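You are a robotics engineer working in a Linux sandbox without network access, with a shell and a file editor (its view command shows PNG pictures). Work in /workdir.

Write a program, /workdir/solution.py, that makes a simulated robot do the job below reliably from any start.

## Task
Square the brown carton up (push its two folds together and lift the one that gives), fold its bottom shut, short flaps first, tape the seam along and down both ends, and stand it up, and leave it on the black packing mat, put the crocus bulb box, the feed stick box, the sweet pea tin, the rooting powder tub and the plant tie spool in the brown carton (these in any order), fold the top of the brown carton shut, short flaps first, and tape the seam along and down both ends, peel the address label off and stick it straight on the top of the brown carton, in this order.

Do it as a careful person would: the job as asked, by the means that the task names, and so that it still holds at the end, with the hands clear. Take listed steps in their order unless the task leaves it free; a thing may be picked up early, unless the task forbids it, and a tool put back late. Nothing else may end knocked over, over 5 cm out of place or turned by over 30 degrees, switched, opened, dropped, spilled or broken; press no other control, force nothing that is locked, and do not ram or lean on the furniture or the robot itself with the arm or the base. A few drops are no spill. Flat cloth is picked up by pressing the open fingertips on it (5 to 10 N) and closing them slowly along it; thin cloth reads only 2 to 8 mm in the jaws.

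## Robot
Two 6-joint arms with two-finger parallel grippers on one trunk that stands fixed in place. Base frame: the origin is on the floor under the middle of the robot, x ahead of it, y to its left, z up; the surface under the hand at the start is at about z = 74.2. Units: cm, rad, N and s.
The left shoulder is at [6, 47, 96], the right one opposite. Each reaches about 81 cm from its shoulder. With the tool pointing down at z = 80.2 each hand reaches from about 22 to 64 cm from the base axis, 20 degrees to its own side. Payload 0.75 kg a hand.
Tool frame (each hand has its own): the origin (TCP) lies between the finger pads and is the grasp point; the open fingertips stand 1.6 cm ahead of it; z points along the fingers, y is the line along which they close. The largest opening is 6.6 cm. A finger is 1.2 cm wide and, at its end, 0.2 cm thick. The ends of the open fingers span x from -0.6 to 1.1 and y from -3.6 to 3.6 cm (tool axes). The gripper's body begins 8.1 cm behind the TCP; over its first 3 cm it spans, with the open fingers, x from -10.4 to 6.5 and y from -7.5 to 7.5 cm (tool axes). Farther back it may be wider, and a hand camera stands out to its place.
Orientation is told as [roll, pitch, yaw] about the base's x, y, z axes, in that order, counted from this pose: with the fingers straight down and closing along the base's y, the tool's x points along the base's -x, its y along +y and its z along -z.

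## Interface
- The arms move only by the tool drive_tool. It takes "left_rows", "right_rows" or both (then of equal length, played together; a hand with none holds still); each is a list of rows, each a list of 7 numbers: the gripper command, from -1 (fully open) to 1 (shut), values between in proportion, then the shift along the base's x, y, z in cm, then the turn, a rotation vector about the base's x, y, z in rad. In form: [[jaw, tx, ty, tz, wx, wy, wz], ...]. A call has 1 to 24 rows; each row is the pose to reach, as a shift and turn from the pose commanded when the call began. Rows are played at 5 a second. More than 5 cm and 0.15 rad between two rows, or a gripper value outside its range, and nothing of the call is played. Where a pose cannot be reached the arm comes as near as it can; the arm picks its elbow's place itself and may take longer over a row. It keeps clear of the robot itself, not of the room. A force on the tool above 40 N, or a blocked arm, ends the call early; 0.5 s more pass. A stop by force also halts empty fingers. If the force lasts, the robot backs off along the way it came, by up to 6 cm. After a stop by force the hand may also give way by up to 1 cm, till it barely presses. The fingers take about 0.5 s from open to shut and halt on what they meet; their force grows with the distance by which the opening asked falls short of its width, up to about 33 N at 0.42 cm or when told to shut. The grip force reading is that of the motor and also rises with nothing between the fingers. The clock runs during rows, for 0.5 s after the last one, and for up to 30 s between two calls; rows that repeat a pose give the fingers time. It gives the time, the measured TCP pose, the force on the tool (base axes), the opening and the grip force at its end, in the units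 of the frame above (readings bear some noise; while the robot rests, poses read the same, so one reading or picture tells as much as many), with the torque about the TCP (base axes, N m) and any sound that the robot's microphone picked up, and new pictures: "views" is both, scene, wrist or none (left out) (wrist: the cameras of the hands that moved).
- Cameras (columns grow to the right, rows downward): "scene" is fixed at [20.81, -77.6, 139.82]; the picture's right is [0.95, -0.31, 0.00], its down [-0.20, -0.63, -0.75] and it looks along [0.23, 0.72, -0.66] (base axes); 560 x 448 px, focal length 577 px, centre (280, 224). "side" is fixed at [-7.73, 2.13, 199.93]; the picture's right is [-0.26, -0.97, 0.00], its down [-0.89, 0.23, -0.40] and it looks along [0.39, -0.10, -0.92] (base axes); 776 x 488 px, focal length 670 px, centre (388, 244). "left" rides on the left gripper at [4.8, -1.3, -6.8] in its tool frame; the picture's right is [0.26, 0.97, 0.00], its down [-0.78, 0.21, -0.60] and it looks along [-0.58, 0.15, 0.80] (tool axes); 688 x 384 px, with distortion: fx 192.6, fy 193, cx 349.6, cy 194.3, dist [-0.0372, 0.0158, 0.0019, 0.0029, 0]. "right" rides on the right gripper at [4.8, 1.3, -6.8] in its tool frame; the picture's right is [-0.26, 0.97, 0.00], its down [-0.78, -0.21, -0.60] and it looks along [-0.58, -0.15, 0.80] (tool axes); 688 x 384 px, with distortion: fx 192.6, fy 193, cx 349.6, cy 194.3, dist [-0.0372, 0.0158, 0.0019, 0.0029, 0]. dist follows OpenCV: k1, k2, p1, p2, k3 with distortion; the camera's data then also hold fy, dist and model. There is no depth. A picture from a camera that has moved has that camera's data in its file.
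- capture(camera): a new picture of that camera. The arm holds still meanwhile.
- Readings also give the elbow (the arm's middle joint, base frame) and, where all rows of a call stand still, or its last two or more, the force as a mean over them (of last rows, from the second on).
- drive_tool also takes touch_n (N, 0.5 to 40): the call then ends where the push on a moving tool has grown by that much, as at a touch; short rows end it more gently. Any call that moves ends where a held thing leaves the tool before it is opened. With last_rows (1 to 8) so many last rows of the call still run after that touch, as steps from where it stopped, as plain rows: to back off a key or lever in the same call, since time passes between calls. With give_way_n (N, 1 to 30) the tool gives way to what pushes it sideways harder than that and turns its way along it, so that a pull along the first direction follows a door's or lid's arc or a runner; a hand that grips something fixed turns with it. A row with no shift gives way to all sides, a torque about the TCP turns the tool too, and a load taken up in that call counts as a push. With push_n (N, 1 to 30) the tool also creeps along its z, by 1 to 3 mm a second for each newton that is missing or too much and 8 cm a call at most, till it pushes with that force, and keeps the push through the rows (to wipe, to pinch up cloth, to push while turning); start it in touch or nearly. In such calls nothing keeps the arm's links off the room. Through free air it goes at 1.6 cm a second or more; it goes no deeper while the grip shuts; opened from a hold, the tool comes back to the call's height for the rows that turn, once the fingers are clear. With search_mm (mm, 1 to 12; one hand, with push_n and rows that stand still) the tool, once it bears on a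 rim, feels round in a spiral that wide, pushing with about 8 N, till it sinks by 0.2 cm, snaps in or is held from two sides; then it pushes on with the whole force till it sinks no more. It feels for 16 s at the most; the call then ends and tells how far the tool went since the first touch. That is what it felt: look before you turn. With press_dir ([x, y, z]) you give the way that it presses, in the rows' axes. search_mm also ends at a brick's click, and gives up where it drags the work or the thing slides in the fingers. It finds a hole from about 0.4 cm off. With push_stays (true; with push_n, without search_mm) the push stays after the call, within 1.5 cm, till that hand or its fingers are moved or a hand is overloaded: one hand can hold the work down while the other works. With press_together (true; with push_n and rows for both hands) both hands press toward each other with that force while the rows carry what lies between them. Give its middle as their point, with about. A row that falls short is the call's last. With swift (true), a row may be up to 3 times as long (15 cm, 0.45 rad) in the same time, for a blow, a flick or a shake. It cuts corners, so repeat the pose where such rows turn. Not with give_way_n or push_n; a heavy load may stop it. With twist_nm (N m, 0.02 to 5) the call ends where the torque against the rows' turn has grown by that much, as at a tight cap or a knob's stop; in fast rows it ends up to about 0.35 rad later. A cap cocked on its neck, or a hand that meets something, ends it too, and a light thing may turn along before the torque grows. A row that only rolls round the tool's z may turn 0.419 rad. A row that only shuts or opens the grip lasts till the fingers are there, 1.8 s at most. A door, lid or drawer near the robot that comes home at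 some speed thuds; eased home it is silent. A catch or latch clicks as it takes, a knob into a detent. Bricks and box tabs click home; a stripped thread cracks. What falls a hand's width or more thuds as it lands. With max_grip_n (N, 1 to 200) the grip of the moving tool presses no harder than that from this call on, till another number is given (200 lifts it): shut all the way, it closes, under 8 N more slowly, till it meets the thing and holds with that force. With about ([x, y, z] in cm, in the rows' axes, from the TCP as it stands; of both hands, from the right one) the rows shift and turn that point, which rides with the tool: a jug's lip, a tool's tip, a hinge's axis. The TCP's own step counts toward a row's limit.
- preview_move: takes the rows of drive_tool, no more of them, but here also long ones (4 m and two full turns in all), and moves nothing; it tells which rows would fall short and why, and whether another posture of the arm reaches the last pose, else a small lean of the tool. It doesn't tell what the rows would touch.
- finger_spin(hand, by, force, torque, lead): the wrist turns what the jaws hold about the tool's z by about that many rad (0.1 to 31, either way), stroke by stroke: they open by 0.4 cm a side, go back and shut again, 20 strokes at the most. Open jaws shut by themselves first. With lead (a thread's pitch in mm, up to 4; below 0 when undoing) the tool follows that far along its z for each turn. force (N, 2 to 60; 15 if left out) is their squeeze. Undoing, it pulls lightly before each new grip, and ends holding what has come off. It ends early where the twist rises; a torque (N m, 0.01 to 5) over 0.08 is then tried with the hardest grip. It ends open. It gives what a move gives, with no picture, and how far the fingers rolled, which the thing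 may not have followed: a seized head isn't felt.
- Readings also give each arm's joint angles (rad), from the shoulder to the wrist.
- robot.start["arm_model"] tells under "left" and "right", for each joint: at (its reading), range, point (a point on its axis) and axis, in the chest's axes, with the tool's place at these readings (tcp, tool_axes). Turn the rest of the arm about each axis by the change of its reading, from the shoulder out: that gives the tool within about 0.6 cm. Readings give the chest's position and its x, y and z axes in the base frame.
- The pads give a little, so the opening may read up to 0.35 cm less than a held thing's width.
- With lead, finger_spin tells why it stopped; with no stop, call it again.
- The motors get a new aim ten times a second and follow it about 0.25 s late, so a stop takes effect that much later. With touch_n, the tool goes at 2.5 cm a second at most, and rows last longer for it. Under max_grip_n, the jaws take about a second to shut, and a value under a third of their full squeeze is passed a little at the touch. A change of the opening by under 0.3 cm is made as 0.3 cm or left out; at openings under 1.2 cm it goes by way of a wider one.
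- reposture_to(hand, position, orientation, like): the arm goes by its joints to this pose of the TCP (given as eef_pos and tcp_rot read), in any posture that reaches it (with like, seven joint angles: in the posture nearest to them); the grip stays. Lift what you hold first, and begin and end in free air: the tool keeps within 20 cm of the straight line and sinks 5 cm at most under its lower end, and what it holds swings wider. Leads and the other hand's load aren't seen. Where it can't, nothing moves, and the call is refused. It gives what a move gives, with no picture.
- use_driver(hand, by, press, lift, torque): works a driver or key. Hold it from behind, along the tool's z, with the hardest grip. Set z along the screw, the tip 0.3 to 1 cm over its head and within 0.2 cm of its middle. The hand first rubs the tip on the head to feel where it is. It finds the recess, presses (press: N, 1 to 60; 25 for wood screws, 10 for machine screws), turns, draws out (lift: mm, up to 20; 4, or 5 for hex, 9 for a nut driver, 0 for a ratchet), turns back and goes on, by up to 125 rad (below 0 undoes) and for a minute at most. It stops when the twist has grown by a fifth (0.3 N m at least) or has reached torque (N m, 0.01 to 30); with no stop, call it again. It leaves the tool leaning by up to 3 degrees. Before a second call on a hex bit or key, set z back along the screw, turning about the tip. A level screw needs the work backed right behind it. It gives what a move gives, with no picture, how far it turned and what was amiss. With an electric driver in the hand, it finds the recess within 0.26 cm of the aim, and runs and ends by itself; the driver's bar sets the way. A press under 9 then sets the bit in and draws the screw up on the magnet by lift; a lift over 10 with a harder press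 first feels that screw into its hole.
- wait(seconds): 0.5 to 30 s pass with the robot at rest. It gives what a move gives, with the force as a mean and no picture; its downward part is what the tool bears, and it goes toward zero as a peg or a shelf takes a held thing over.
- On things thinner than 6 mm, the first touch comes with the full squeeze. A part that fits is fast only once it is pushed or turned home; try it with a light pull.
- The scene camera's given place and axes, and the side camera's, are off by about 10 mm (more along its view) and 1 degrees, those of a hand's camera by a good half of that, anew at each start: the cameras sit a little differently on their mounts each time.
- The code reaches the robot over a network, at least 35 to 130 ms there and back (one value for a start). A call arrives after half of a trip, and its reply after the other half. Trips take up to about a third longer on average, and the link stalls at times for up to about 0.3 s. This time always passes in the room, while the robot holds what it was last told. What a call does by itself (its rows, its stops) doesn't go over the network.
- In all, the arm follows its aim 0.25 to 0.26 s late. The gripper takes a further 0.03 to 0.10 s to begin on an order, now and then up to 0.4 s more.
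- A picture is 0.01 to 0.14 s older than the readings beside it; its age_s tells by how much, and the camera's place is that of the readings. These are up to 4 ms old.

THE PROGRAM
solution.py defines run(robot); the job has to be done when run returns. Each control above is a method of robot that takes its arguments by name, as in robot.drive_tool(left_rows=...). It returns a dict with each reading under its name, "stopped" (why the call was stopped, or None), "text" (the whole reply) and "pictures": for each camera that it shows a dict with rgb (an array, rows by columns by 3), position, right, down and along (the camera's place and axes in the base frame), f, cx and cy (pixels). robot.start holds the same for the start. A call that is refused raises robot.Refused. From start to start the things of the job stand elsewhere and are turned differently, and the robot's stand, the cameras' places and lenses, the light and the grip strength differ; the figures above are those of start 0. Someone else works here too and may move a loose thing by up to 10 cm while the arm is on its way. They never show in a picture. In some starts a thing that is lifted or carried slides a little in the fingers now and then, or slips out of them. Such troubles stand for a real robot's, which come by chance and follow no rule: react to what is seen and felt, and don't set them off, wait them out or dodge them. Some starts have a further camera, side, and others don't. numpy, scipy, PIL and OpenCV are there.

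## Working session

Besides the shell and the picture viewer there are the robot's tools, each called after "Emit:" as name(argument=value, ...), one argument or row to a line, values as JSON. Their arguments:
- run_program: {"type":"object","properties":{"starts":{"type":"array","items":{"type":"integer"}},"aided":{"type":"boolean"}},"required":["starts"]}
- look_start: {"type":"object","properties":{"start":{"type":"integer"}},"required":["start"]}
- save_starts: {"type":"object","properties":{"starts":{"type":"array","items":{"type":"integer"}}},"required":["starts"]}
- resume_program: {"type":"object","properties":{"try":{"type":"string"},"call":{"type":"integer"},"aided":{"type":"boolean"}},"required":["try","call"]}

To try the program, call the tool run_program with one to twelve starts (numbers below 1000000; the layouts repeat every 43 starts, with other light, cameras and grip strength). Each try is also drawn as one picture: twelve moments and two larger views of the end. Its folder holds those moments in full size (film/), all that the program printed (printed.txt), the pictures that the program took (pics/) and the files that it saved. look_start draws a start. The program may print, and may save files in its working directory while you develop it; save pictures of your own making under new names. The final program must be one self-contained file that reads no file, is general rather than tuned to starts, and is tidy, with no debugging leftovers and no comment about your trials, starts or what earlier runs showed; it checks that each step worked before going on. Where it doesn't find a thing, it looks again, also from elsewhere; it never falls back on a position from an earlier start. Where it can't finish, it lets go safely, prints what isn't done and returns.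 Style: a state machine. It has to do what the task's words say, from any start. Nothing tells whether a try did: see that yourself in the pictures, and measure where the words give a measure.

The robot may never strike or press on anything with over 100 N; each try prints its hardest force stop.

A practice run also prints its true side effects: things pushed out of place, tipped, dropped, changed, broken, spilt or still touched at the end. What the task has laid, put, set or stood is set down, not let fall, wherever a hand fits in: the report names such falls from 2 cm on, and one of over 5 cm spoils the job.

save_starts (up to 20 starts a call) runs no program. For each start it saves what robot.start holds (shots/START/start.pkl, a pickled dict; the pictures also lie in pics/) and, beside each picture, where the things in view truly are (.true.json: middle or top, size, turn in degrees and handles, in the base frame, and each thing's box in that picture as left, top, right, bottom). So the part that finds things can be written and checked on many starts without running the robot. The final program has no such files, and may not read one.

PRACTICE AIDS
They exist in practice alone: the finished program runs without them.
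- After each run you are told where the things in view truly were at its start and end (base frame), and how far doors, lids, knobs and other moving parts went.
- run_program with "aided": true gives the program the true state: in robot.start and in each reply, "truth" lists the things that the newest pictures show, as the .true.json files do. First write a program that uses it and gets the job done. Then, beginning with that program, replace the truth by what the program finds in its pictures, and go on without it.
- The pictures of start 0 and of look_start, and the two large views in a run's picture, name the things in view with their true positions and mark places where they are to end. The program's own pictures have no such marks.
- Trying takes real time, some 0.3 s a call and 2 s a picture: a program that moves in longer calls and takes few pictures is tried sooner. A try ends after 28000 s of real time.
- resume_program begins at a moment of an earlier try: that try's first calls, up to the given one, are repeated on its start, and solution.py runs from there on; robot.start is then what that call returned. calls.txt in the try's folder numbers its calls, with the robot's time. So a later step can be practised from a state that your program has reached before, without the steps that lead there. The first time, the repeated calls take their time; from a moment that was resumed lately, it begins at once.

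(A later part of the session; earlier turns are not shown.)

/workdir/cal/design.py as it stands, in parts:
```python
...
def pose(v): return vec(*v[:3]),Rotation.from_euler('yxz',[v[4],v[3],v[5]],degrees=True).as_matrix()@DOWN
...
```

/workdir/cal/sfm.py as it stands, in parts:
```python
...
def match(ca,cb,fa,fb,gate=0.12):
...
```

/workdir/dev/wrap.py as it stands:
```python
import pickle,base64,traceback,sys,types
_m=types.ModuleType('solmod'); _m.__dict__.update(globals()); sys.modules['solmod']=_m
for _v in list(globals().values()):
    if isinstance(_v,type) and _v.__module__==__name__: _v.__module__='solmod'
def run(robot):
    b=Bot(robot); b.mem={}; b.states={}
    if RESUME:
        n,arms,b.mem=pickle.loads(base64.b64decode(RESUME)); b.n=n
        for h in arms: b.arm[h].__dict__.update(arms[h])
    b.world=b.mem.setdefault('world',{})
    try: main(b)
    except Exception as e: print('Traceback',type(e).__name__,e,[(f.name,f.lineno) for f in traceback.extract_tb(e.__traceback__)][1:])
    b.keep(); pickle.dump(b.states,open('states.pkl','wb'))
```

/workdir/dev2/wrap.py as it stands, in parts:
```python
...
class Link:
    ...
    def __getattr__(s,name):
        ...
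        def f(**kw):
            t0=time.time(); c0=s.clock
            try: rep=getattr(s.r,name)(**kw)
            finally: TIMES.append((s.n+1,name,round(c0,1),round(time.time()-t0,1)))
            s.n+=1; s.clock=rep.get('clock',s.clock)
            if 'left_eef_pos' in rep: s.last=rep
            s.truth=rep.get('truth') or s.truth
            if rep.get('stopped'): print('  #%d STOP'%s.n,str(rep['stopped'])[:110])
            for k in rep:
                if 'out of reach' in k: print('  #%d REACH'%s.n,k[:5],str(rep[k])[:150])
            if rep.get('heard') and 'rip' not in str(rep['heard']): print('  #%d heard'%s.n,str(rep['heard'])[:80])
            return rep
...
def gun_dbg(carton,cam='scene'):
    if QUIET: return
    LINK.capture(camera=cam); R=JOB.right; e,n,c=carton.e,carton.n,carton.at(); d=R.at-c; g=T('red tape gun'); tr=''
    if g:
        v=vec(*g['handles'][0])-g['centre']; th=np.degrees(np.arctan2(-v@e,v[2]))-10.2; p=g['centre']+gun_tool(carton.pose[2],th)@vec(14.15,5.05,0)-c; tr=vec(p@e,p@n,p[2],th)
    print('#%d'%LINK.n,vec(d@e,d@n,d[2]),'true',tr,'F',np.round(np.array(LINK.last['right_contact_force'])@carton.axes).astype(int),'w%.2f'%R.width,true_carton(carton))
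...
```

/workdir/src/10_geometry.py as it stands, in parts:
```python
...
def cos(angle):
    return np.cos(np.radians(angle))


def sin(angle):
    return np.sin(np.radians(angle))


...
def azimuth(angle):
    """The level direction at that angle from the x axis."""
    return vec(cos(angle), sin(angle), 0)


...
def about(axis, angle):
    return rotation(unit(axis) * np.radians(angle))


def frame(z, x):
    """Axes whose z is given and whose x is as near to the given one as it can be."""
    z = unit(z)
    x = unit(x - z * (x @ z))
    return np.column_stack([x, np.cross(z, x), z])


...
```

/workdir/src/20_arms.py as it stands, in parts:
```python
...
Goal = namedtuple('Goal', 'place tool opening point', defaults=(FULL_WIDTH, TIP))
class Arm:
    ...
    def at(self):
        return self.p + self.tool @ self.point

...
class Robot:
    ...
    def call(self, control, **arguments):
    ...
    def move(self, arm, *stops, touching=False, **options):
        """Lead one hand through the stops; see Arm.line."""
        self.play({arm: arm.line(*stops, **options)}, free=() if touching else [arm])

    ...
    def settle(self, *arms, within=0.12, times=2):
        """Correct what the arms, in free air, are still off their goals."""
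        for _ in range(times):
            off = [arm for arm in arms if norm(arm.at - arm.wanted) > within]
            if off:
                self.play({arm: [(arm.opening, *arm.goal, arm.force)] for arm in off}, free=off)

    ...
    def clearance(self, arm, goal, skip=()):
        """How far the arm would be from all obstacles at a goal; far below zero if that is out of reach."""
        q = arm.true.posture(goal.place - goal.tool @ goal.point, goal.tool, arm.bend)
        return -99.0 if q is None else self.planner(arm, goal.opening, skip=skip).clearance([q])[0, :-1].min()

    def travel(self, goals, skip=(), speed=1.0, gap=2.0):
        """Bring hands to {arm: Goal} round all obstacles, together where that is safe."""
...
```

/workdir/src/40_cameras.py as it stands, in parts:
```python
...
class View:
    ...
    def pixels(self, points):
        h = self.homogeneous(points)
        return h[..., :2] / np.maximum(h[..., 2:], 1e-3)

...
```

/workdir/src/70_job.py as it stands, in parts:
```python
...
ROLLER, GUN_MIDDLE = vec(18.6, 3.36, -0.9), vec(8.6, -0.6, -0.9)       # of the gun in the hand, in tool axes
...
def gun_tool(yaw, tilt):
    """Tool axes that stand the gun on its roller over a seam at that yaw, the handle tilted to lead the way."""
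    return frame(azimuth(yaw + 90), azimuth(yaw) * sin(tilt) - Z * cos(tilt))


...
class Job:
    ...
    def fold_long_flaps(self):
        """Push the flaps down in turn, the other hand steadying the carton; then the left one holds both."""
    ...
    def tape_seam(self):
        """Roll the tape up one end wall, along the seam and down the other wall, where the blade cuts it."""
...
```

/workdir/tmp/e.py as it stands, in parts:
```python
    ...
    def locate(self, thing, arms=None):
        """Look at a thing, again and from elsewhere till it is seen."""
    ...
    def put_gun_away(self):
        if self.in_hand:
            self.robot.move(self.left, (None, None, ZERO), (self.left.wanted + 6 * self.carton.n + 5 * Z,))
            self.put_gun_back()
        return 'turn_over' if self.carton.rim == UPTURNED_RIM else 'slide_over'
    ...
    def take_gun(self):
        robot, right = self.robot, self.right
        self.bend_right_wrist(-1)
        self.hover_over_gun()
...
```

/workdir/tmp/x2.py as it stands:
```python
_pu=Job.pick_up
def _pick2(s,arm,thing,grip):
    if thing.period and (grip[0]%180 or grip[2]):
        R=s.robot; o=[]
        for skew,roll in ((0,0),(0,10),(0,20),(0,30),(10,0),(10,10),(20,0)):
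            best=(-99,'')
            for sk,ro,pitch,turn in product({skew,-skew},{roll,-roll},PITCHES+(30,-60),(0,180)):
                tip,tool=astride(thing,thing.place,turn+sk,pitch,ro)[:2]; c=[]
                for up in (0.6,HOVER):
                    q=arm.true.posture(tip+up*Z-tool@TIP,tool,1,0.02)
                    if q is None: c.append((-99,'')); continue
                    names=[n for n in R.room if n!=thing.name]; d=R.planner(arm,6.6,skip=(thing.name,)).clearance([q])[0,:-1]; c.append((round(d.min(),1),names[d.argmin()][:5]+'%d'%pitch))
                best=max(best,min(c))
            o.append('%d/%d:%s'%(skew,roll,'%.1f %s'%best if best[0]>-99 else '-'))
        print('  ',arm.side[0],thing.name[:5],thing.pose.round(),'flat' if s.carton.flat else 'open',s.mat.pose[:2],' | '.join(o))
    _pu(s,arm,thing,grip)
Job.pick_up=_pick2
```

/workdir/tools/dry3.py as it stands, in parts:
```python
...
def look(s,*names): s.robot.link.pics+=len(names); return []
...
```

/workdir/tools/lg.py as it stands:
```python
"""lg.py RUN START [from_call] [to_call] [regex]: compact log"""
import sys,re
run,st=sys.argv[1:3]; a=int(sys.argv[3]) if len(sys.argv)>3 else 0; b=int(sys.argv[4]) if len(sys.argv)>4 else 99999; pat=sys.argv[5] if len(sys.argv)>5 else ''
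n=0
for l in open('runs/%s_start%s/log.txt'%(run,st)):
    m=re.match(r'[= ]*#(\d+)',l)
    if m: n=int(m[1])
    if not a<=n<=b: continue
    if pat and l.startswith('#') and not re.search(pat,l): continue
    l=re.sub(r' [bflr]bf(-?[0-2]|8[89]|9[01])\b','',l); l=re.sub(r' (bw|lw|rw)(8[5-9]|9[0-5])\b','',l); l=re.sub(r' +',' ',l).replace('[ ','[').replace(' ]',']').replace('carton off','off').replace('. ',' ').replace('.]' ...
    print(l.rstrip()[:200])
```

View /workdir/tmp/a.png

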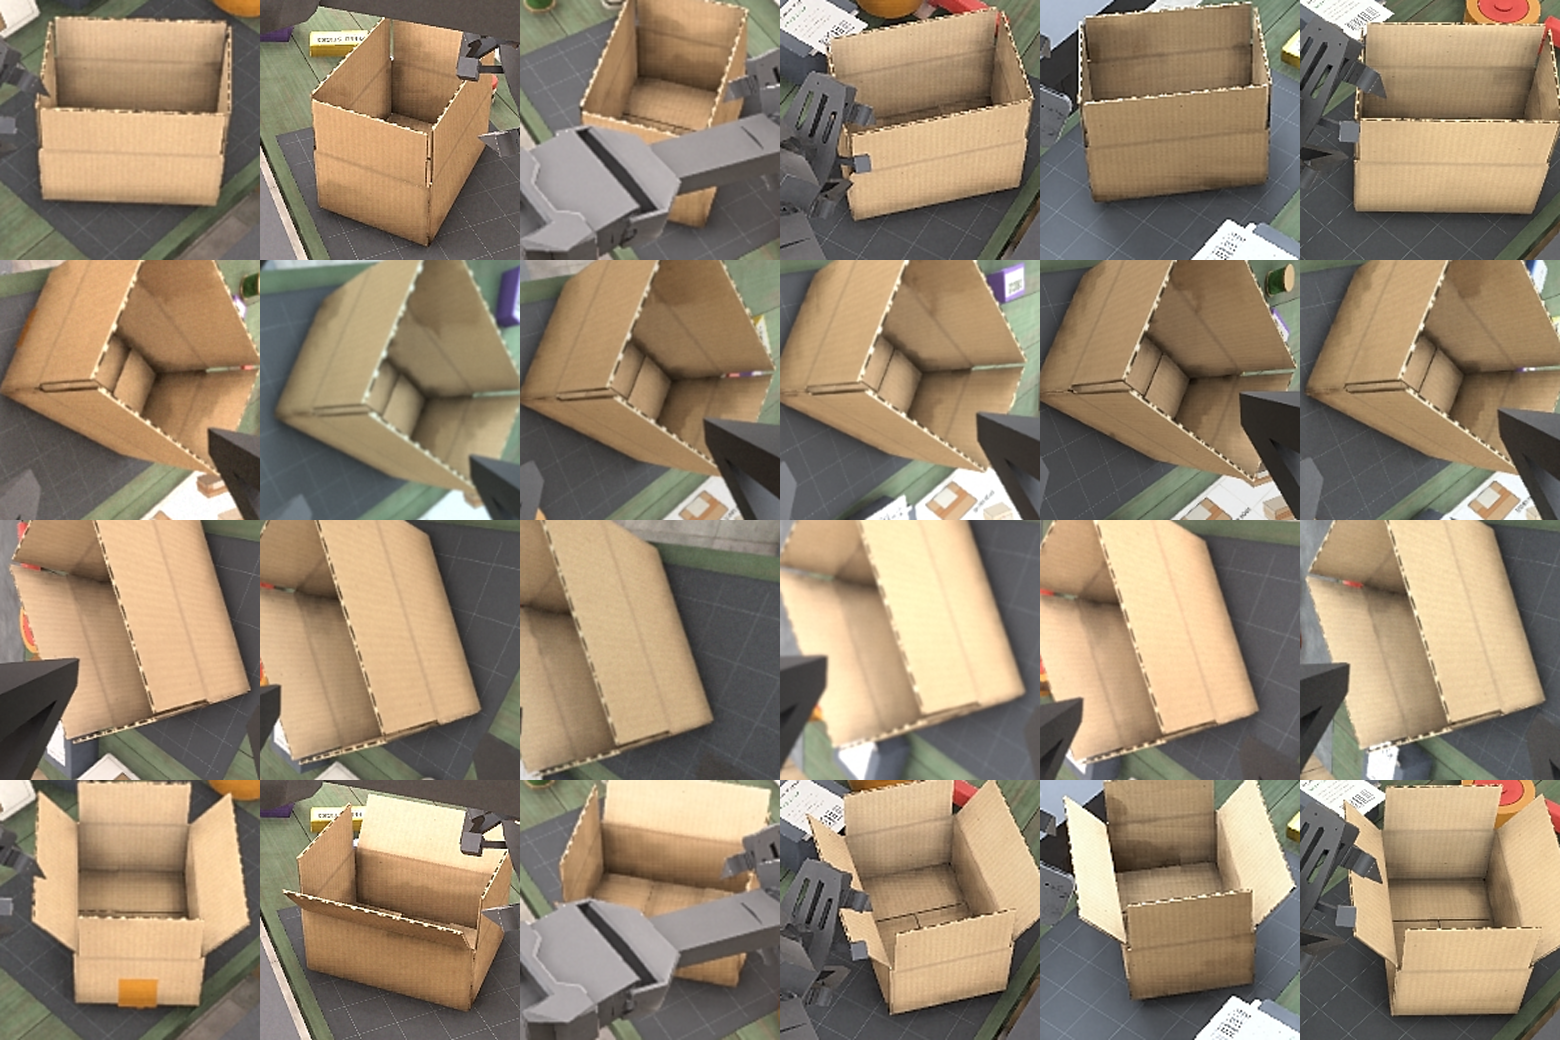

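```bash
cd /workdir; python3 -c "
import cv2,glob,numpy as np
rows=[]
for s in (2,6,30,76,37,81):
    fs=sorted(glob.glob('runs/105_start%d/pics/*_left.png'%(s)))
    rows.append(cv2.resize(cv2.imread(fs[-2])[40:200,300:500],None,fx=2.5,fy=2.5,interpolation=cv2.INTER_CUBIC))
cv2.imwrite('tmp/a.png',np.vstack([np.hstack(rows[:3]),np.hstack(rows[3:])]))"; for s in 2 47 76; do echo $s;  grep -A22 "^#[0-9]* up" runs/105_start$s/log.txt | head -20 | tail -12 | grep -E "true|heard" | cut -c1-100|tr -s ' '; done
```

```text
2
#265 [-12.2 0. -4.2] true [-13.4 -1.3 -5.5 56.1] F [-6 1 0] w2.22 carton off [-1. -0.8 -0.
#267 [-12.1 -0.2 -5.2] true [-13.3 -1.5 -6.4 52. ] F [-9 6 -9] w2.22 carton off [-1. -0.8 -0.
#269 [-12. -0.2 -5.6] true [-13.2 -1.3 -6.6 47.6] F [-10 5 -8] w2.22 carton off [-1. -0.8 
 #270 heard snap
#271 [-12.1 -0. -5.7] true [-13.4 -1.4 -6.7 42.9] F [-11 5 -8] w2.22 carton off [-1.1 -0.7 
#273 [-12.5 0.1 -5.7] true [-13.7 -1.5 -6.6 38.4] F [-13 4 -5] w2.22 carton off [-1. -0.6 
#275 [-18. -0.2 4.3] true [-19.4 -1. 3.7 20.2] F [-1 0 -9] w2.22 carton off [-1. -0.6 -0.
47
#367 [-12.1 -0. -4.4] true [-12.7 -0.5 -6.4 53.7] F [-4 0 -1] w2.15 carton off [-0.5 -0.4 0.
#369 [-11.8 -0.1 -5.3] true [-12.9 -0.4 -7.3 48.9] F [-9 6 -9] w2.17 carton off [-0.5 -0.4 0.
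#371 [-11.7 0. -5.4] true [-13. -0.4 -7.5 44.3] F [-10 5 -6] w2.17 carton off [-0.5 -0.4 
#373 [-12.2 0.1 -5.5] true [-13.5 -0.5 -7.3 39.9] F [-10 5 -6] w2.17 carton off [-0.5 -0.4 
#375 [-12.7 -0. -5.6] true [-14.2 -0.6 -7.3 34.2] F [-11 4 -3] w2.17 carton off [-0.5 -0.4 
 #376 heard snap
#377 [-18. 0. 4.3] true [-19.6 -0.2 3.2 16.8] F [-1 -1 -9] w2.15 carton off [-0.5 -0.4 0.
76
#530 [-12. -0.1 -4.4] true [-13.5 -1.2 -6.1 53.5] F [-5 0 -1] w2.22 carton off [-1.2 -0.4 2.
#532 [-11.8 -0.1 -5.4] true [-13.5 -1.2 -7. 49.2] F [-9 3 -8] w2.22 carton off [-1.2 -0.4 2.
 #533 heard snap
#534 [-11.7 -0.2 -5.6] true [-13.5 -1.3 -7.1 44.5] F [-9 5 -7] w2.22 carton off [-1.2 -0.4 2.
#536 [-12.1 -0.1 -5.6] true [-14.1 -1.5 -7. 39.8] F [-11 3 -4] w2.22 carton off [-1.2 -0.3 
#538 [-12.6 -0.1 -5.7] true [-14.8 -1.5 -7. 34.4] F [-11 4 -4] w2.22 carton off [-1.2 -0.3 
#540 [-18. -0.1 4.3] true [-19. -0.7 3.8 19.8] F [-1 1 -9] w2.11 carton off [-1.2 -0.3 2.
```

View /workdir/tmp/a.png

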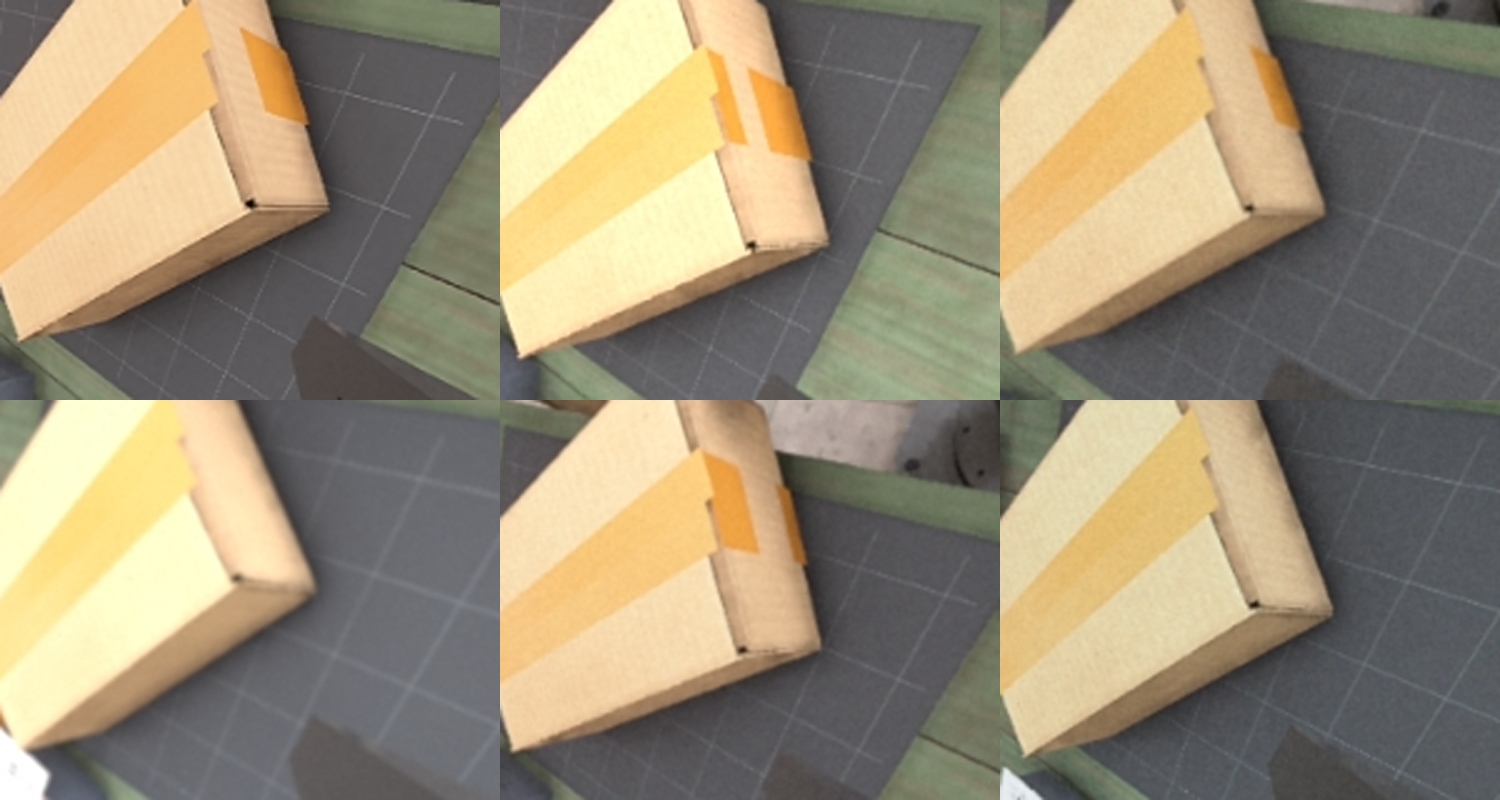

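```bash
cd /workdir; ls runs/105_start76 runs/105_start76/film | head -40 | tr '\n' ' '; python3 -c "
import cv2,glob
for f in sorted(glob.glob('runs/105_start76/film/*'))[-3:]+glob.glob('runs/105_start76/*try*.png'): print(f,cv2.imread(f).shape)"; grep -rh "heard" runs/*/printed.txt runs/*/log.txt 2>/dev/null | sed 's/.*heard//' | cut -c1-60 | sort | uniq -c | sort -rn | head
```

```text
runs/105_start76: calls.txt film film.png fit030_plant.png fit048_carton.png fit122_carton.png fit156_carton.png fit229_carton.png fit301_carton.png fit374_carton.png fit442_carton.png fit457_carton.png fit469_carton.png fit481_carton.png fit493_carton.png fit497_tape.png fit499_tape.png fit554_carton.png fit566_carton.png fit576_carton.png fit589_carton.png fit592_feed.png fit608_carton.png fit611_feed.png fit629_crocus.png fit646_carton.png fit649_crocus.png fit667_sweet.png fit683_carton.png fit686_sweet.png fit703_rooting.png fit721_carton.png fit724_rooting.png fit741_plant.png fit757_carton.png fit760_plant.png fit779_carton.png fit791_carton.png fit803_carton.png runs/105_start76/film/09_1229s.png (400, 640, 3)
runs/105_start76/film/10_1270s.png (400, 640, 3)
runs/105_start76/film/11_1287s.png (400, 640, 3)
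     31  snap
     11 ': 'rip'}
      6 ': 'snap'}
      3 ': 'rip, rip, rip'}
      2  thud
      1 ': 'rip, snap, rip'}
      1 ': 'rip, rip, rip, rip'}
      1  snap, thud, thud
```

```bash
cd /workdir; cat > tools/pic.py <<'E'
"""pic.py RUN START cam x y z halfsize_cm px cols call...: crops round a point of pictures taken at calls -> tmp/a.png"""
import sys,glob,cv2,numpy as np,json,re
run,st,cam=sys.argv[1:4]; P=np.array(list(map(float,sys.argv[4:7]))); H=float(sys.argv[7]); px=int(sys.argv[8]); cols=int(sys.argv[9]); calls=list(map(int,sys.argv[10:]))
d='runs/%s_start%s/'%(run,st)
C=[l.split() for l in open(d+'calls.txt') if re.match(r'\d',l)]
caps=[int(c[0]) for c in C if c[3]=='capture']
fs=sorted((int(f.split('/')[-1].split('_')[0]),f) for f in glob.glob(d+'pics/*.png')); fs=[f for k,f in fs if k>0]
m=dict(zip(caps[::-1],fs[::-1])); ims=[]; ks=[]
for c in calls:
    k=min((k for k in m if cam=='any' or cam in m[k].split('/')[-1]),key=lambda k:abs(k-c)); ks.append(k)
    j=json.load(open(m[k][:-3]+'json')); im=cv2.imread(m[k])
    v=P-j['position']; z=v@j['along']; u=int(j['cx']+j['f']*(v@j['right'])/z); w=int(j['cy']+j['f']*(v@j['down'])/z); h=int(j['f']*H/z)
    im=cv2.copyMakeBorder(im,400,400,400,400,0)
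    ims.append(cv2.resize(im[w+400-h:w+400+h,u+400-h:u+400+h],(px,px),interpolation=cv2.INTER_CUBIC))
while len(ims)%cols: ims.append(0*ims[0])
print(ks); cv2.imwrite('tmp/a.png',np.vstack([np.hstack(ims[i:i+cols]) for i in range(0,len(ims),cols)]))
E
grep -E "^#(49[0-9]|52[0-9]) " runs/105_start76/log.txt | cut -c1-90 | tr -s ' '; python3 tools/pic.py 105 76 scene 31 -6 90 10 390 4 524 526 528 530 532 534 538 540
```

```text
#493 see carton [ 37.8 -13.9 -44.7 -0.4 90. 90. 90. 90. ] q1.6 moved 1.9 carton of
#497 see tape gun [ 65.3 -40.7 -9.2] q1.3 moved 2.6 None
#499 see tape gun [ 65.4 -40.8 -9.4] q1.8 moved 0.1 None
#524 [-9.9 -0.1 1.1] true [-9.2 -0.7 1.6 45.3] F [ 5 -3 3] w2.11 carton off [-1.2 -0.6 
#528 [-13.5 -0.1 -1.2] true [-13.5 -1.1 -1.2 58.4] F [-4 -1 -1] w2.11 carton off [-1.
[524, 528, 528, 530, 532, 534, 538, 540]
```

View /workdir/tmp/a.png

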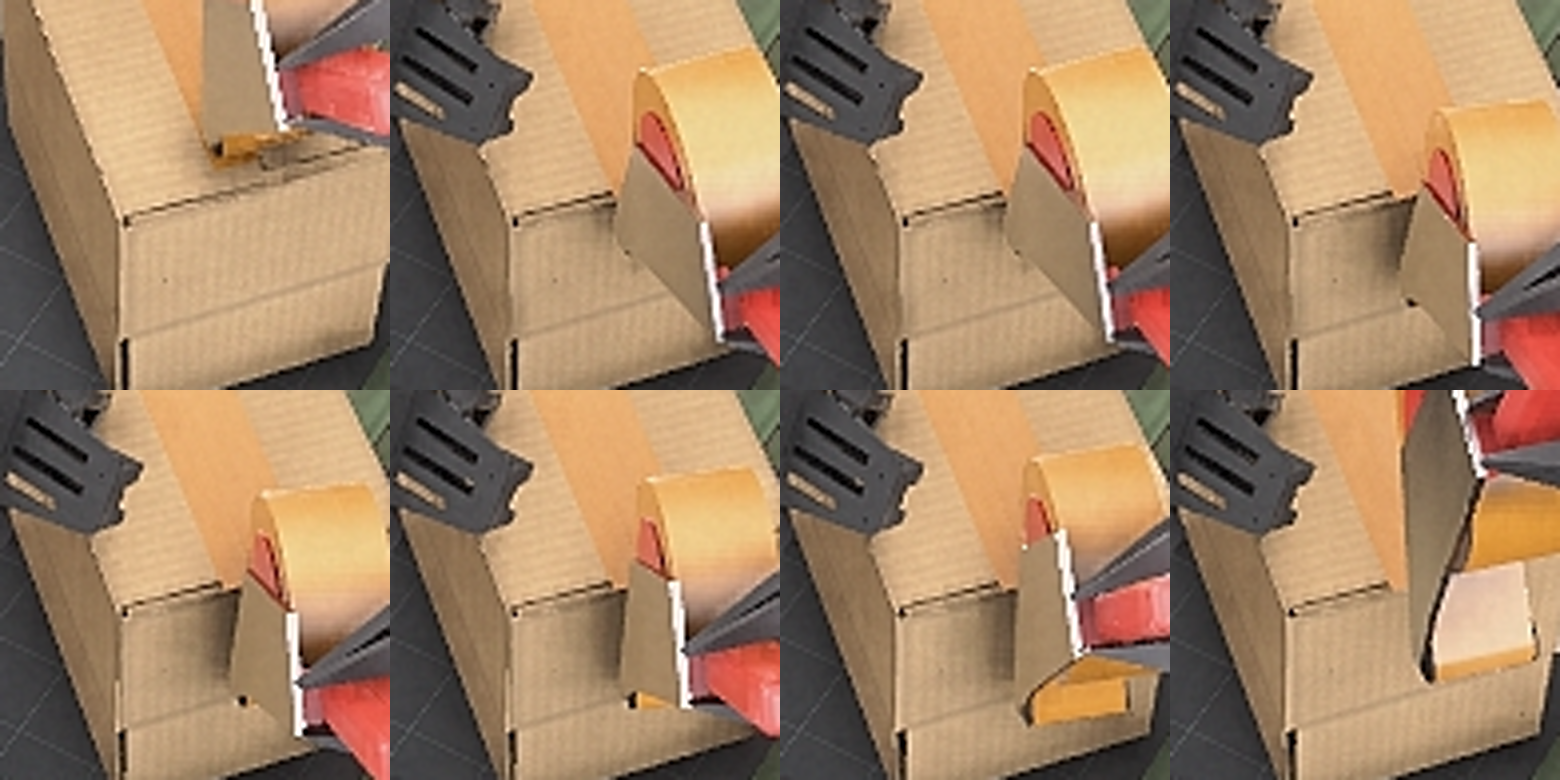

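```bash
cd /workdir; cat mk; sed -i "s/if rep.get('heard') and 'rip' not in str(rep\['heard'\]): print('  #%d heard'%s.n,str(rep\['heard'\])\[:80\])/if rep.get('heard'): print('  #%d heard'%s.n,str(rep['heard']).replace('rip, ','r')[:80])/" dev2/wrap.py; grep -c "'rip, '" dev2/wrap.py
cat > tmp/x1.py <<'E'
def x_prep(self):
    self.fold_long_flaps(); self.locate(self.carton,[self.right]); self.take_gun()
    return 'x_tape'
def x_tape(self):
    self.tape_seam(); self.put_gun_away()
    return 'x_look'
def x_look(self):
    robot,c=self.robot,self.carton; ims=[]
    for arm,s in ((self.right,1),(self.left,-1)):
        t=c.at(11.3*s,0,-3); goals=[]
        for dip,turn,roll,d in product((30,45,20),(0,30,-30),(-X,-Z,Y,-Y,X),(20,25)):
            sight=-(s*azimuth(c.pose[2]+turn)*cos(dip)+Z*sin(dip))
            g=Goal(t-d*sight,frame(sight,roll)@about(Y,15),point=self.eyes.mounts[arm.side][0])
            if robot.clearance(arm,g)>1.5: goals.append(g); break
        if not goals: print('no view',s); continue
        robot.travel({arm:goals[0]}); v=self.eyes.look(arm.side)[0]
        u,w=v.pixels(t[None])[0].astype(int); im=cv2.copyMakeBorder(v.rgb[:,:,::-1].copy(),200,200,200,200,0)
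        ims.append(cv2.resize(im[w+110:w+290,u+110:u+290],(400,400),interpolation=cv2.INTER_CUBIC))
    cv2.imwrite('ends.png',np.hstack(ims))
    return 'done'
E
grep "==" runs/105_start81/log.txt | head -8; ./mk -r 105_start81 seal:0 FIRST=x_prep ARMS=r tmp/x1.py
```

```text
#!/usr/bin/env python3
# mk [-r RUN[,RUN] STATE[:k]|CALL] [NAME=value ...] [files...]
import sys,pickle,os,py_compile,glob
os.chdir('/workdir'); a=sys.argv[1:]; res={}
if a and a[0]=='-r':
    for run in sorted(r for p in a[1].split(',') for r in glob.glob('runs/%s*'%p)):
        if not os.path.exists(run+'/states.pkl'): continue
        S=pickle.load(open(run+'/states.pkl','rb')); name,_,k=a[2].partition(':')
        hits=[n for n,v in S.items() if v[0]==name or str(n)==name]
        if len(hits)>int(k or 0): n=hits[int(k or 0)]; res[S[n][1]]=S[n][2]; print(run[5:],n,end='; ')
    a=a[3:]
opt=dict(STOP=None,FIRST=None,SIDE=False,QUIET=False,DUMP=False,ARMS='lr',FLAPS='')
for x in a:
    if '=' in x: k,v=x.split('=',1); opt[k]=int(v) if v.isdigit() else v
src=''.join(open(f).read() for f in sorted(glob.glob('src/*.py'))+[x for x in a if '=' not in x])
src+='\n'+''.join('%s=%r\n'%kv for kv in opt.items())+'RESUME=%r\n'%res+open('dev2/wrap.py').read()
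open('solution.py','w').write(src); py_compile.compile('solution.py',doraise=True)
1
== #0 t0 r0 survey
== #27 t26 r208 make_room
== #43 t78 r224 make_room
== #60 t102 r234 make_room
== #60 t102 r234 square_up
== #104 t163 r264 stand_on_top
== #115 t189 r274 fold_short_flaps
== #143 t241 r301 seal
105_start81 143; 
```

Emit:
run_program(
  starts=[81],
  aided=true,
)

```text
start 81: the program ran to its end; ended at 1192 s after 749 calls; force stops 0; side effects: none; picture: runs/106_start81/film.png
truly, at the start (base frame, cm): brown carton middle [38.5, 0.5, 74.4], turned -90.0 degrees; black packing mat top [38.5, -7.0, 74.2], turned 90.0 degrees; crocus bulb box middle [42.2, 19.1, 76.1], turned 167.0 degrees; brown carton inside top [34.0, 0.5, 82.0], turned -90.0 degrees; feed stick box middle [40.1, 32.0, 75.2], turned 94.0 degrees; sweet pea tin middle [56.8, 1.0, 75.2], turned -118.0 degrees; rooting powder tub middle [51.4, 30.5, 76.0], turned -148.0 degrees; plant tie spool middle [54.8, 9.7, 76.2], turned -179.0 degrees; address label middle [61.5, -17.0, 81.5], turned -90.0 degrees; hanging planter middle [57.0, 41.0, 121.1], turned 90.0 degrees; brown carton back bottom flap middle [29.6, -14.5, 75.3], turned to 0.0 degrees (shut 90.0, open 0.0); brown carton back wall middle [38.5, -14.5, 75.3], turned to 178.0 degrees (shut 90.0, open 0.0); brown carton left wall middle [38.5, 4.0, 75.0], turned to 2.0 degrees (shut 90.0, open 0.0); brown carton left top flap middle [47.0, 4.0, 75.0], turned to 0.0 degrees (shut 90.0, open 0.0); brown carton front bottom flap middle [29.6, 0.5, 74.4], turned to 0.0 degrees (shut 90.0, open 0.0); brown carton left bottom flap middle [30.0, 4.0, 75.0], turned to 0.0 degrees (shut 90.0, open 0.0)
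truly, at the end (base frame, cm): brown carton middle [39.3, -3.4, 79.4], turned -164.0 degrees; black packing mat top [38.5, -7.0, 74.2], turned 90.0 degrees; crocus bulb box middle [38.1, 0.5, 76.9], turned 17.0 degrees; brown carton inside top [37.2, 4.0, 75.0], turned -164.0 degrees; feed stick box middle [36.1, 7.2, 76.1], turned 15.0 degrees; sweet pea tin middle [36.4, 6.9, 78.4], turned -162.0 degrees; rooting powder tub middle [38.2, 1.1, 80.9], turned 78.0 degrees; plant tie spool middle [36.6, 7.2, 81.5], turned 107.0 degrees; address label middle [37.2, 3.9, 84.7], turned -73.0 degrees; brown carton right top flap middle [30.4, 1.9, 84.1], turned to 89.9 degrees (shut 90.0, open 0.0); brown carton right wall middle [26.7, 1.0, 79.4], turned to 92.2 degrees (shut 90.0, open 0.0); brown carton front top flap middle [38.2, 0.3, 84.5], turned to 90.1 degrees (shut 90.0, open 0.0); brown carton back top flap middle [36.7, 7.8, 84.5], turned to 90.2 degrees (shut 90.0, open 0.0); brown carton back wall middle [35.6, 11.5, 79.4], turned to 87.8 degrees (shut 90.0, open 0.0); brown carton left top flap middle [44.5, 6.2, 83.9], turned to 93.4 degrees (shut 90.0, open 0.0); hanging planter middle [57.0, 41.0, 121.1], turned 90.0 degrees
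truly, parts that move: brown carton back bottom flap turns from 90 (shut) to 0 (open) degrees: 0 at the start, -1.8 to 90.5 on the way, 90 at the end; brown carton back wall turns from 90 (shut) to 0 (open) degrees: 178 at the start, 45 to 178 on the way, 87.8 at the end; brown carton left wall turns from 90 (shut) to 0 (open) degrees: 2 at the start, 2 to 135 on the way, 92.2 at the end; brown carton left top flap turns from 90 (shut) to 0 (open) degrees: 0 at the start, -0.7 to 157.9 on the way, 93.4 at the end; brown carton front bottom flap turns from 90 (shut) to 0 (open) degrees: 0 at the start, 0 to 90.5 on the way, 90 at the end; brown carton left bottom flap turns from 90 (shut) to 0 (open) degrees: 0 at the start, 0 to 160 on the way, 89.7 at the end; brown carton back top flap turns from 90 (shut) to 0 (open) degrees: 0 at the start, -74.9 to 90.3 on the way, 90.2 at the end; brown carton right bottom flap turns from 90 (shut) to 0 (open) degrees: -0 at the start, -0 to 159.8 on the way, 89.7 at the end
08:30:32 square_up: the carton does not stay square
 square_up: a finger slipped over a fold
 square_up: a finger slipped over a fold
 square_up: a finger slipped over a fold
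 end #749 t1192 real 1455
```

View /workdir/runs/106_start81/film.png

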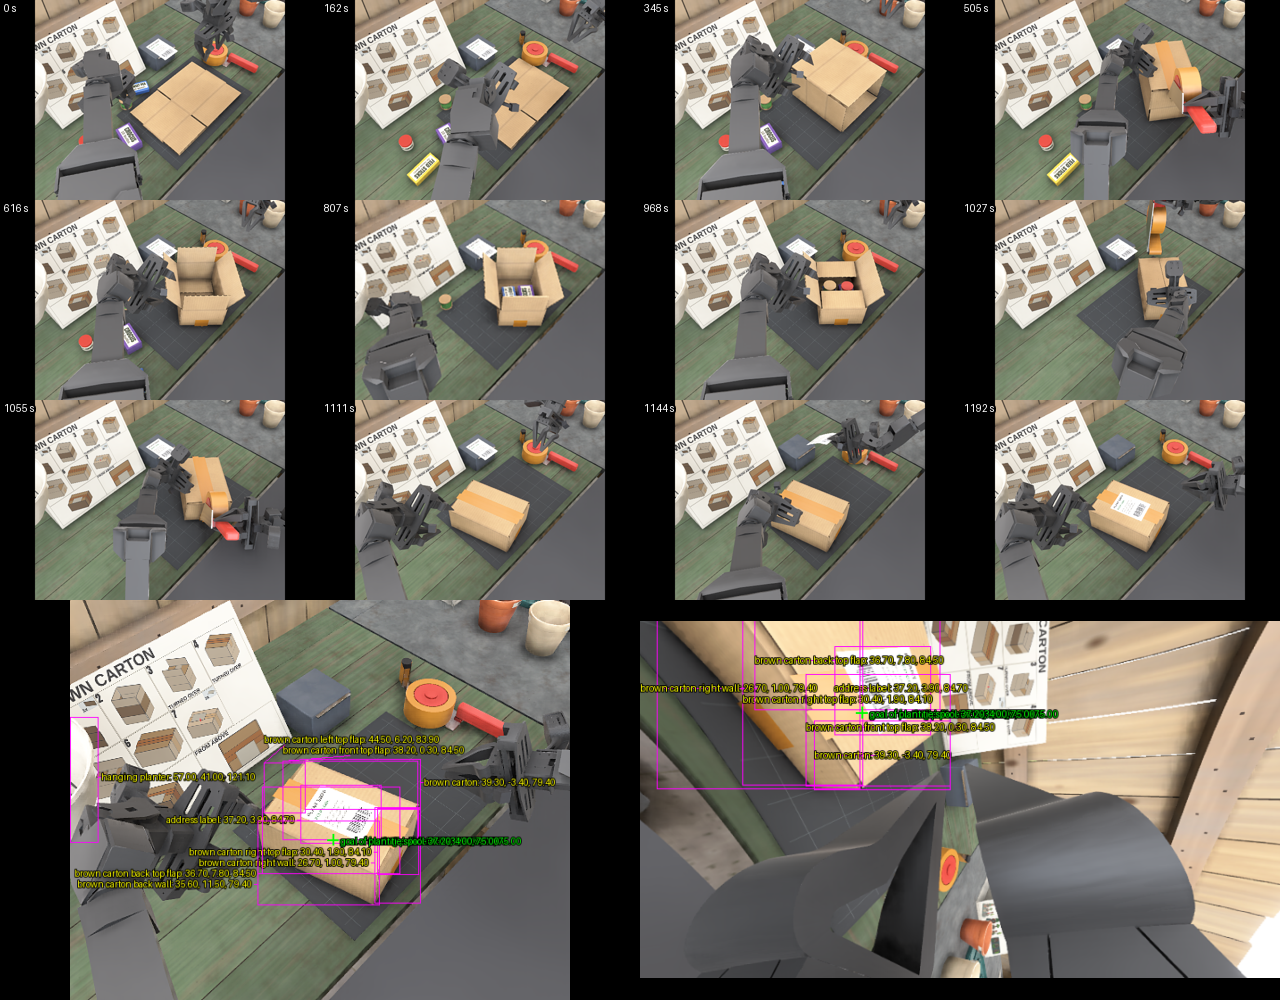

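Emit:
resume_program(
  try="105_start81",
  call=143,
  aided=true,
)

```text
start 81: the program ran to its end; ended at 373 s after 71 calls; force stops 0; side effects: none; picture: runs/107_start81/film.png
truly, at the start (base frame, cm): brown carton middle [38.5, 0.5, 74.4], turned -90.0 degrees; black packing mat top [38.5, -7.0, 74.2], turned 90.0 degrees; crocus bulb box middle [42.2, 19.1, 76.1], turned 167.0 degrees; brown carton inside top [34.0, 0.5, 82.0], turned -90.0 degrees; feed stick box middle [40.1, 32.0, 75.2], turned 94.0 degrees; sweet pea tin middle [56.8, 1.0, 75.2], turned -118.0 degrees; rooting powder tub middle [51.4, 30.5, 76.0], turned -148.0 degrees; plant tie spool middle [54.8, 9.7, 76.2], turned -179.0 degrees; address label middle [61.5, -17.0, 81.5], turned -90.0 degrees; hanging planter middle [57.0, 41.0, 121.1], turned 90.0 degrees; brown carton back bottom flap middle [29.6, -14.5, 75.3], turned to 0.0 degrees (shut 90.0, open 0.0); brown carton back wall middle [38.5, -14.5, 75.3], turned to 178.0 degrees (shut 90.0, open 0.0); brown carton left wall middle [38.5, 4.0, 75.0], turned to 2.0 degrees (shut 90.0, open 0.0); brown carton left top flap middle [47.0, 4.0, 75.0], turned to 0.0 degrees (shut 90.0, open 0.0); brown carton front bottom flap middle [29.6, 0.5, 74.4], turned to 0.0 degrees (shut 90.0, open 0.0); brown carton left bottom flap middle [30.0, 4.0, 75.0], turned to 0.0 degrees (shut 90.0, open 0.0)
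truly, at the end (base frame, cm): brown carton middle [41.2, -7.8, 86.8], turned 139.0 degrees; black packing mat top [38.5, -7.0, 74.2], turned 90.0 degrees; crocus bulb box middle [42.3, 19.3, 76.1], turned 166.0 degrees; brown carton inside top [36.2, -13.6, 91.3], turned 139.0 degrees; feed stick box middle [40.1, 32.0, 75.2], turned 94.0 degrees; sweet pea tin middle [29.6, 27.4, 75.1], turned -39.0 degrees; rooting powder tub middle [51.4, 30.5, 76.0], turned -148.0 degrees; plant tie spool middle [54.8, 9.7, 76.2], turned -179.0 degrees; address label middle [61.5, -17.0, 81.5], turned -90.0 degrees; brown carton right wall middle [27.9, -6.5, 86.8], turned to 92.4 degrees (shut 90.0, open 0.0); brown carton left wall middle [44.8, -21.2, 86.8], turned to 92.4 degrees (shut 90.0, open 0.0); brown carton right bottom flap middle [30.9, -8.9, 91.4], turned to 92.5 degrees (shut 90.0, open 0.0); brown carton left bottom flap middle [41.9, -18.8, 91.4], turned to 91.6 degrees (shut 90.0, open 0.0); red tape gun middle [43.3, -36.1, 76.9], turned 5.0 degrees; brown carton left top flap middle [44.8, -21.2, 78.4], turned to 0.0 degrees (shut 90.0, open 0.0); brown carton right top flap middle [27.9, -6.5, 78.4], turned to -0.0 degrees (shut 90.0, open 0.0)
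truly, parts that move: brown carton back bottom flap turns from 90 (shut) to 0 (open) degrees: 0 at the start, -1.5 to 90.4 on the way, 90.2 at the end; brown carton back wall turns from 90 (shut) to 0 (open) degrees: 178 at the start, 45 to 178 on the way, 87.6 at the end; brown carton left wall turns from 90 (shut) to 0 (open) degrees: 2 at the start, 2 to 135 on the way, 92.4 at the end; brown carton left top flap turns from 90 (shut) to 0 (open) degrees: 0 at the start, 0 to 0 on the way, 0 at the end; brown carton front bottom flap turns from 90 (shut) to 0 (open) degrees: 0 at the start, 0 to 90.4 on the way, 90.4 at the end; brown carton left bottom flap turns from 90 (shut) to 0 (open) degrees: 0 at the start, 0 to 171.7 on the way, 91.6 at the end; brown carton back top flap turns from 90 (shut) to 0 (open) degrees: 0 at the start, -0.2 to 2.3 on the way, 2 at the end; brown carton front top flap turns from 90 (shut) to 0 (open) degrees: 0 at the start, -0.2 to 1.9 on the way, 1.9 at the end
08:57:03 end #214 t373 real 74
```

```bash
cd /workdir; python3 tools/lg.py 107 81 | cut -c1-110 | tail -32
```

```text
== #143 t241 r0 x_prep
#146 right down r[-0.3 -0.1 -0.2] F[1 4 15] w6.5 _[40.9 -7.7 86.8] y139 t90 rbf92
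#147 down r[-0.3 -0.1 -0.2] F[-1 1 13] w6.5 _[40.7 -7.6 86.8] y139 t90 rbf92
#151 held r[0.1 -0.2 -0.1] F[4 4 1] w6.6 _[41.2 -7.8 86.8] y139 t90 rbf92 rtf0
#155 see carton [37.3 -13.7 -42.3 -1.7 90 90 90 90] q1.7 moved 2.0 off [-0.9 -0.6 1.3]_[41.2 -7.8 86.8] y139 t
#159 see tape gun [57.8 -39.8 5.2] q1.7 moved 0.1 None
#164 gun r[0.3 0 -0.1] F[-6 -3 6] w2.1 _[41.2 -7.8 86.8] y139 t90 rbf92
#167 up r[-0.3 -0.1 -0.6] F[-1 1 -9] w2.1 _[41.2 -7.8 86.8] y139 t90 rbf92
== #167 t292 r27 x_tape
#170 [14.9 0 -5.2] true [15.2 -0.4 -6 -9.1] F [-1 0 -10] w2.08 off [-0.9 -0.6 1.3]
#172 [11.5 0 -5.3] true [11.9 -0.2 -6.2 -9.6] F [7 5 -8] w2.08 off [-0.9 -0.6 1.3]
#174 [11.1 0.2 3.1] true [11.3 0 2.3 -10.4] F [0 0 -8] w2.05 off [-0.9 -0.6 1.3]
#176 [9.4 0.1 2.9] true [9.9 -0.1 2 -9.1] F [5 6 -5] w2.05 off [-0.9 -0.6 1.3]
 #177 heard rrip
#178 [3 0 2.2] true [3 -0.6 1.5 -3.5] F [4 3 7] w2.05 off [-0.9 -0.6 1.3]
 #181 heard rrrrip
 #182 heard rip
#183 [-10 -0.2 1.3] true [-8.8 -0.2 1.6 46.4] F [5 -4 2] w2.08 off [-0.9 -0.6 1.3]
 #186 heard rip
#187 [-13.4 -0.2 -1.2] true [-13.2 -0.4 -1.6 57.6] F [-3 0 0] w2.08 off [-0.9 -0.6 1.3]
 #188 heard rip
#189 [-11.9 -0.1 -4.3] true [-13.3 -1 -6.3 53.4] F [-5 1 -1] w2.21 off [-0.9 -0.6 1.3]
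#191 [-11.7 -0.2 -5.2] true [-13.1 -1.1 -7 49.6] F [-9 5 -9] w2.21 off [-0.9 -0.6 1.3]
 #192 heard snap
#193 [-11.6 -0.1 -5.5] true [-13.3 -1.2 -7.3 44.9] F [-9 4 -7] w2.21 off [-0.9 -0.6 1.3]
#195 [-12.1 0 -5.6] true [-13.9 -1.3 -7.2 39.7] F [-9 5 -6] w2.21 off [-0.9 -0.6 1.3]
#197 [-12.6 0.1 -5.7] true [-14.6 -1.4 -7.2 34.7] F [-11 3 -3] w2.21 off [-0.9 -0.6 1.3]
#199 [-17.8 0 4.4] true [-18.9 -0.2 3.5 19.3] F [0 0 -8] w2.13 off [-0.9 -0.6 1.3]
== #209 t360 r69 x_look
end #214 t373 real 74
```

View /workdir/runs/107_start81/ends.png

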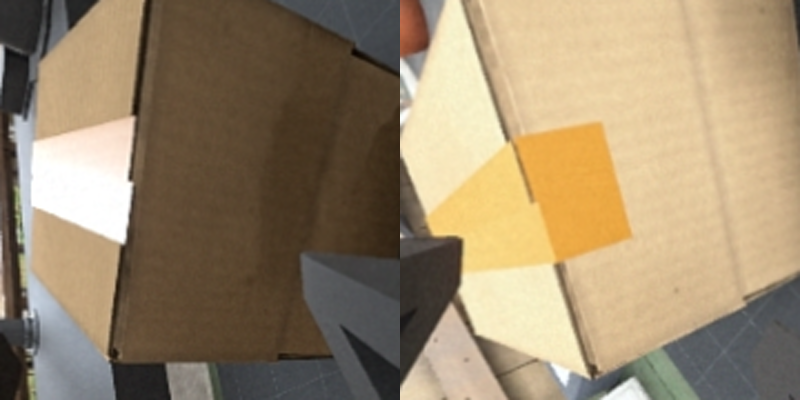

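```bash
cd /workdir; cat >> tmp/x1.py <<'E'
def tools(self):
    robot, left, right, carton = self.robot, self.left, self.right, self.carton
    def roller(s, up, tilt, along=0.0, down=0.0, yaw=0.0):
        return carton.at(s, 0, up), gun_tool(carton.pose[2]+yaw, tilt), along * carton.e - down * Z
    def roll(*steps, touching=True, step=1):
        robot.move(right, *[roller(*st) for st in steps], step=step, touching=touching)
        gun_dbg(carton)
    return robot, left, right, carton, roller, roll
def x_start(self):
    robot, left, right, carton, roller, roll = tools(self)
    robot.travel({right: Goal(*roller(15, -5.3, -10)[:2], 0, ROLLER)})
    for tilt,f,yaw in TRIALS:
        print('trial',tilt,f,yaw); robot.sounds=''
        try:
            robot.move(right,roller(14.5,-5.3,tilt,0,0,yaw)); robot.settle(right)
            roll((12.7,-5.3,tilt,0,0,yaw),(12.6,-5.3,tilt,-f,0,yaw))
            roll((12.6,-0.5,tilt,-f,0,yaw))
            if 'rip' in robot.sounds: break
            robot.move(right,roller(14.5,-0.5,tilt,0,0,yaw))
        except Unreachable as e: print(e)
    return 'done'
E
echo "TRIALS=[(-10,4,3),(-10,4,-3),(-18,4,0),(-26,4,0),(-10,7,0),(-10,10,0)]" > tmp/x2.py; ./mk -r 107_start81 x_tape FIRST=x_start ARMS=r tmp/x1.py tmp/x2.py
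```

```text
107_start81 167; 
```

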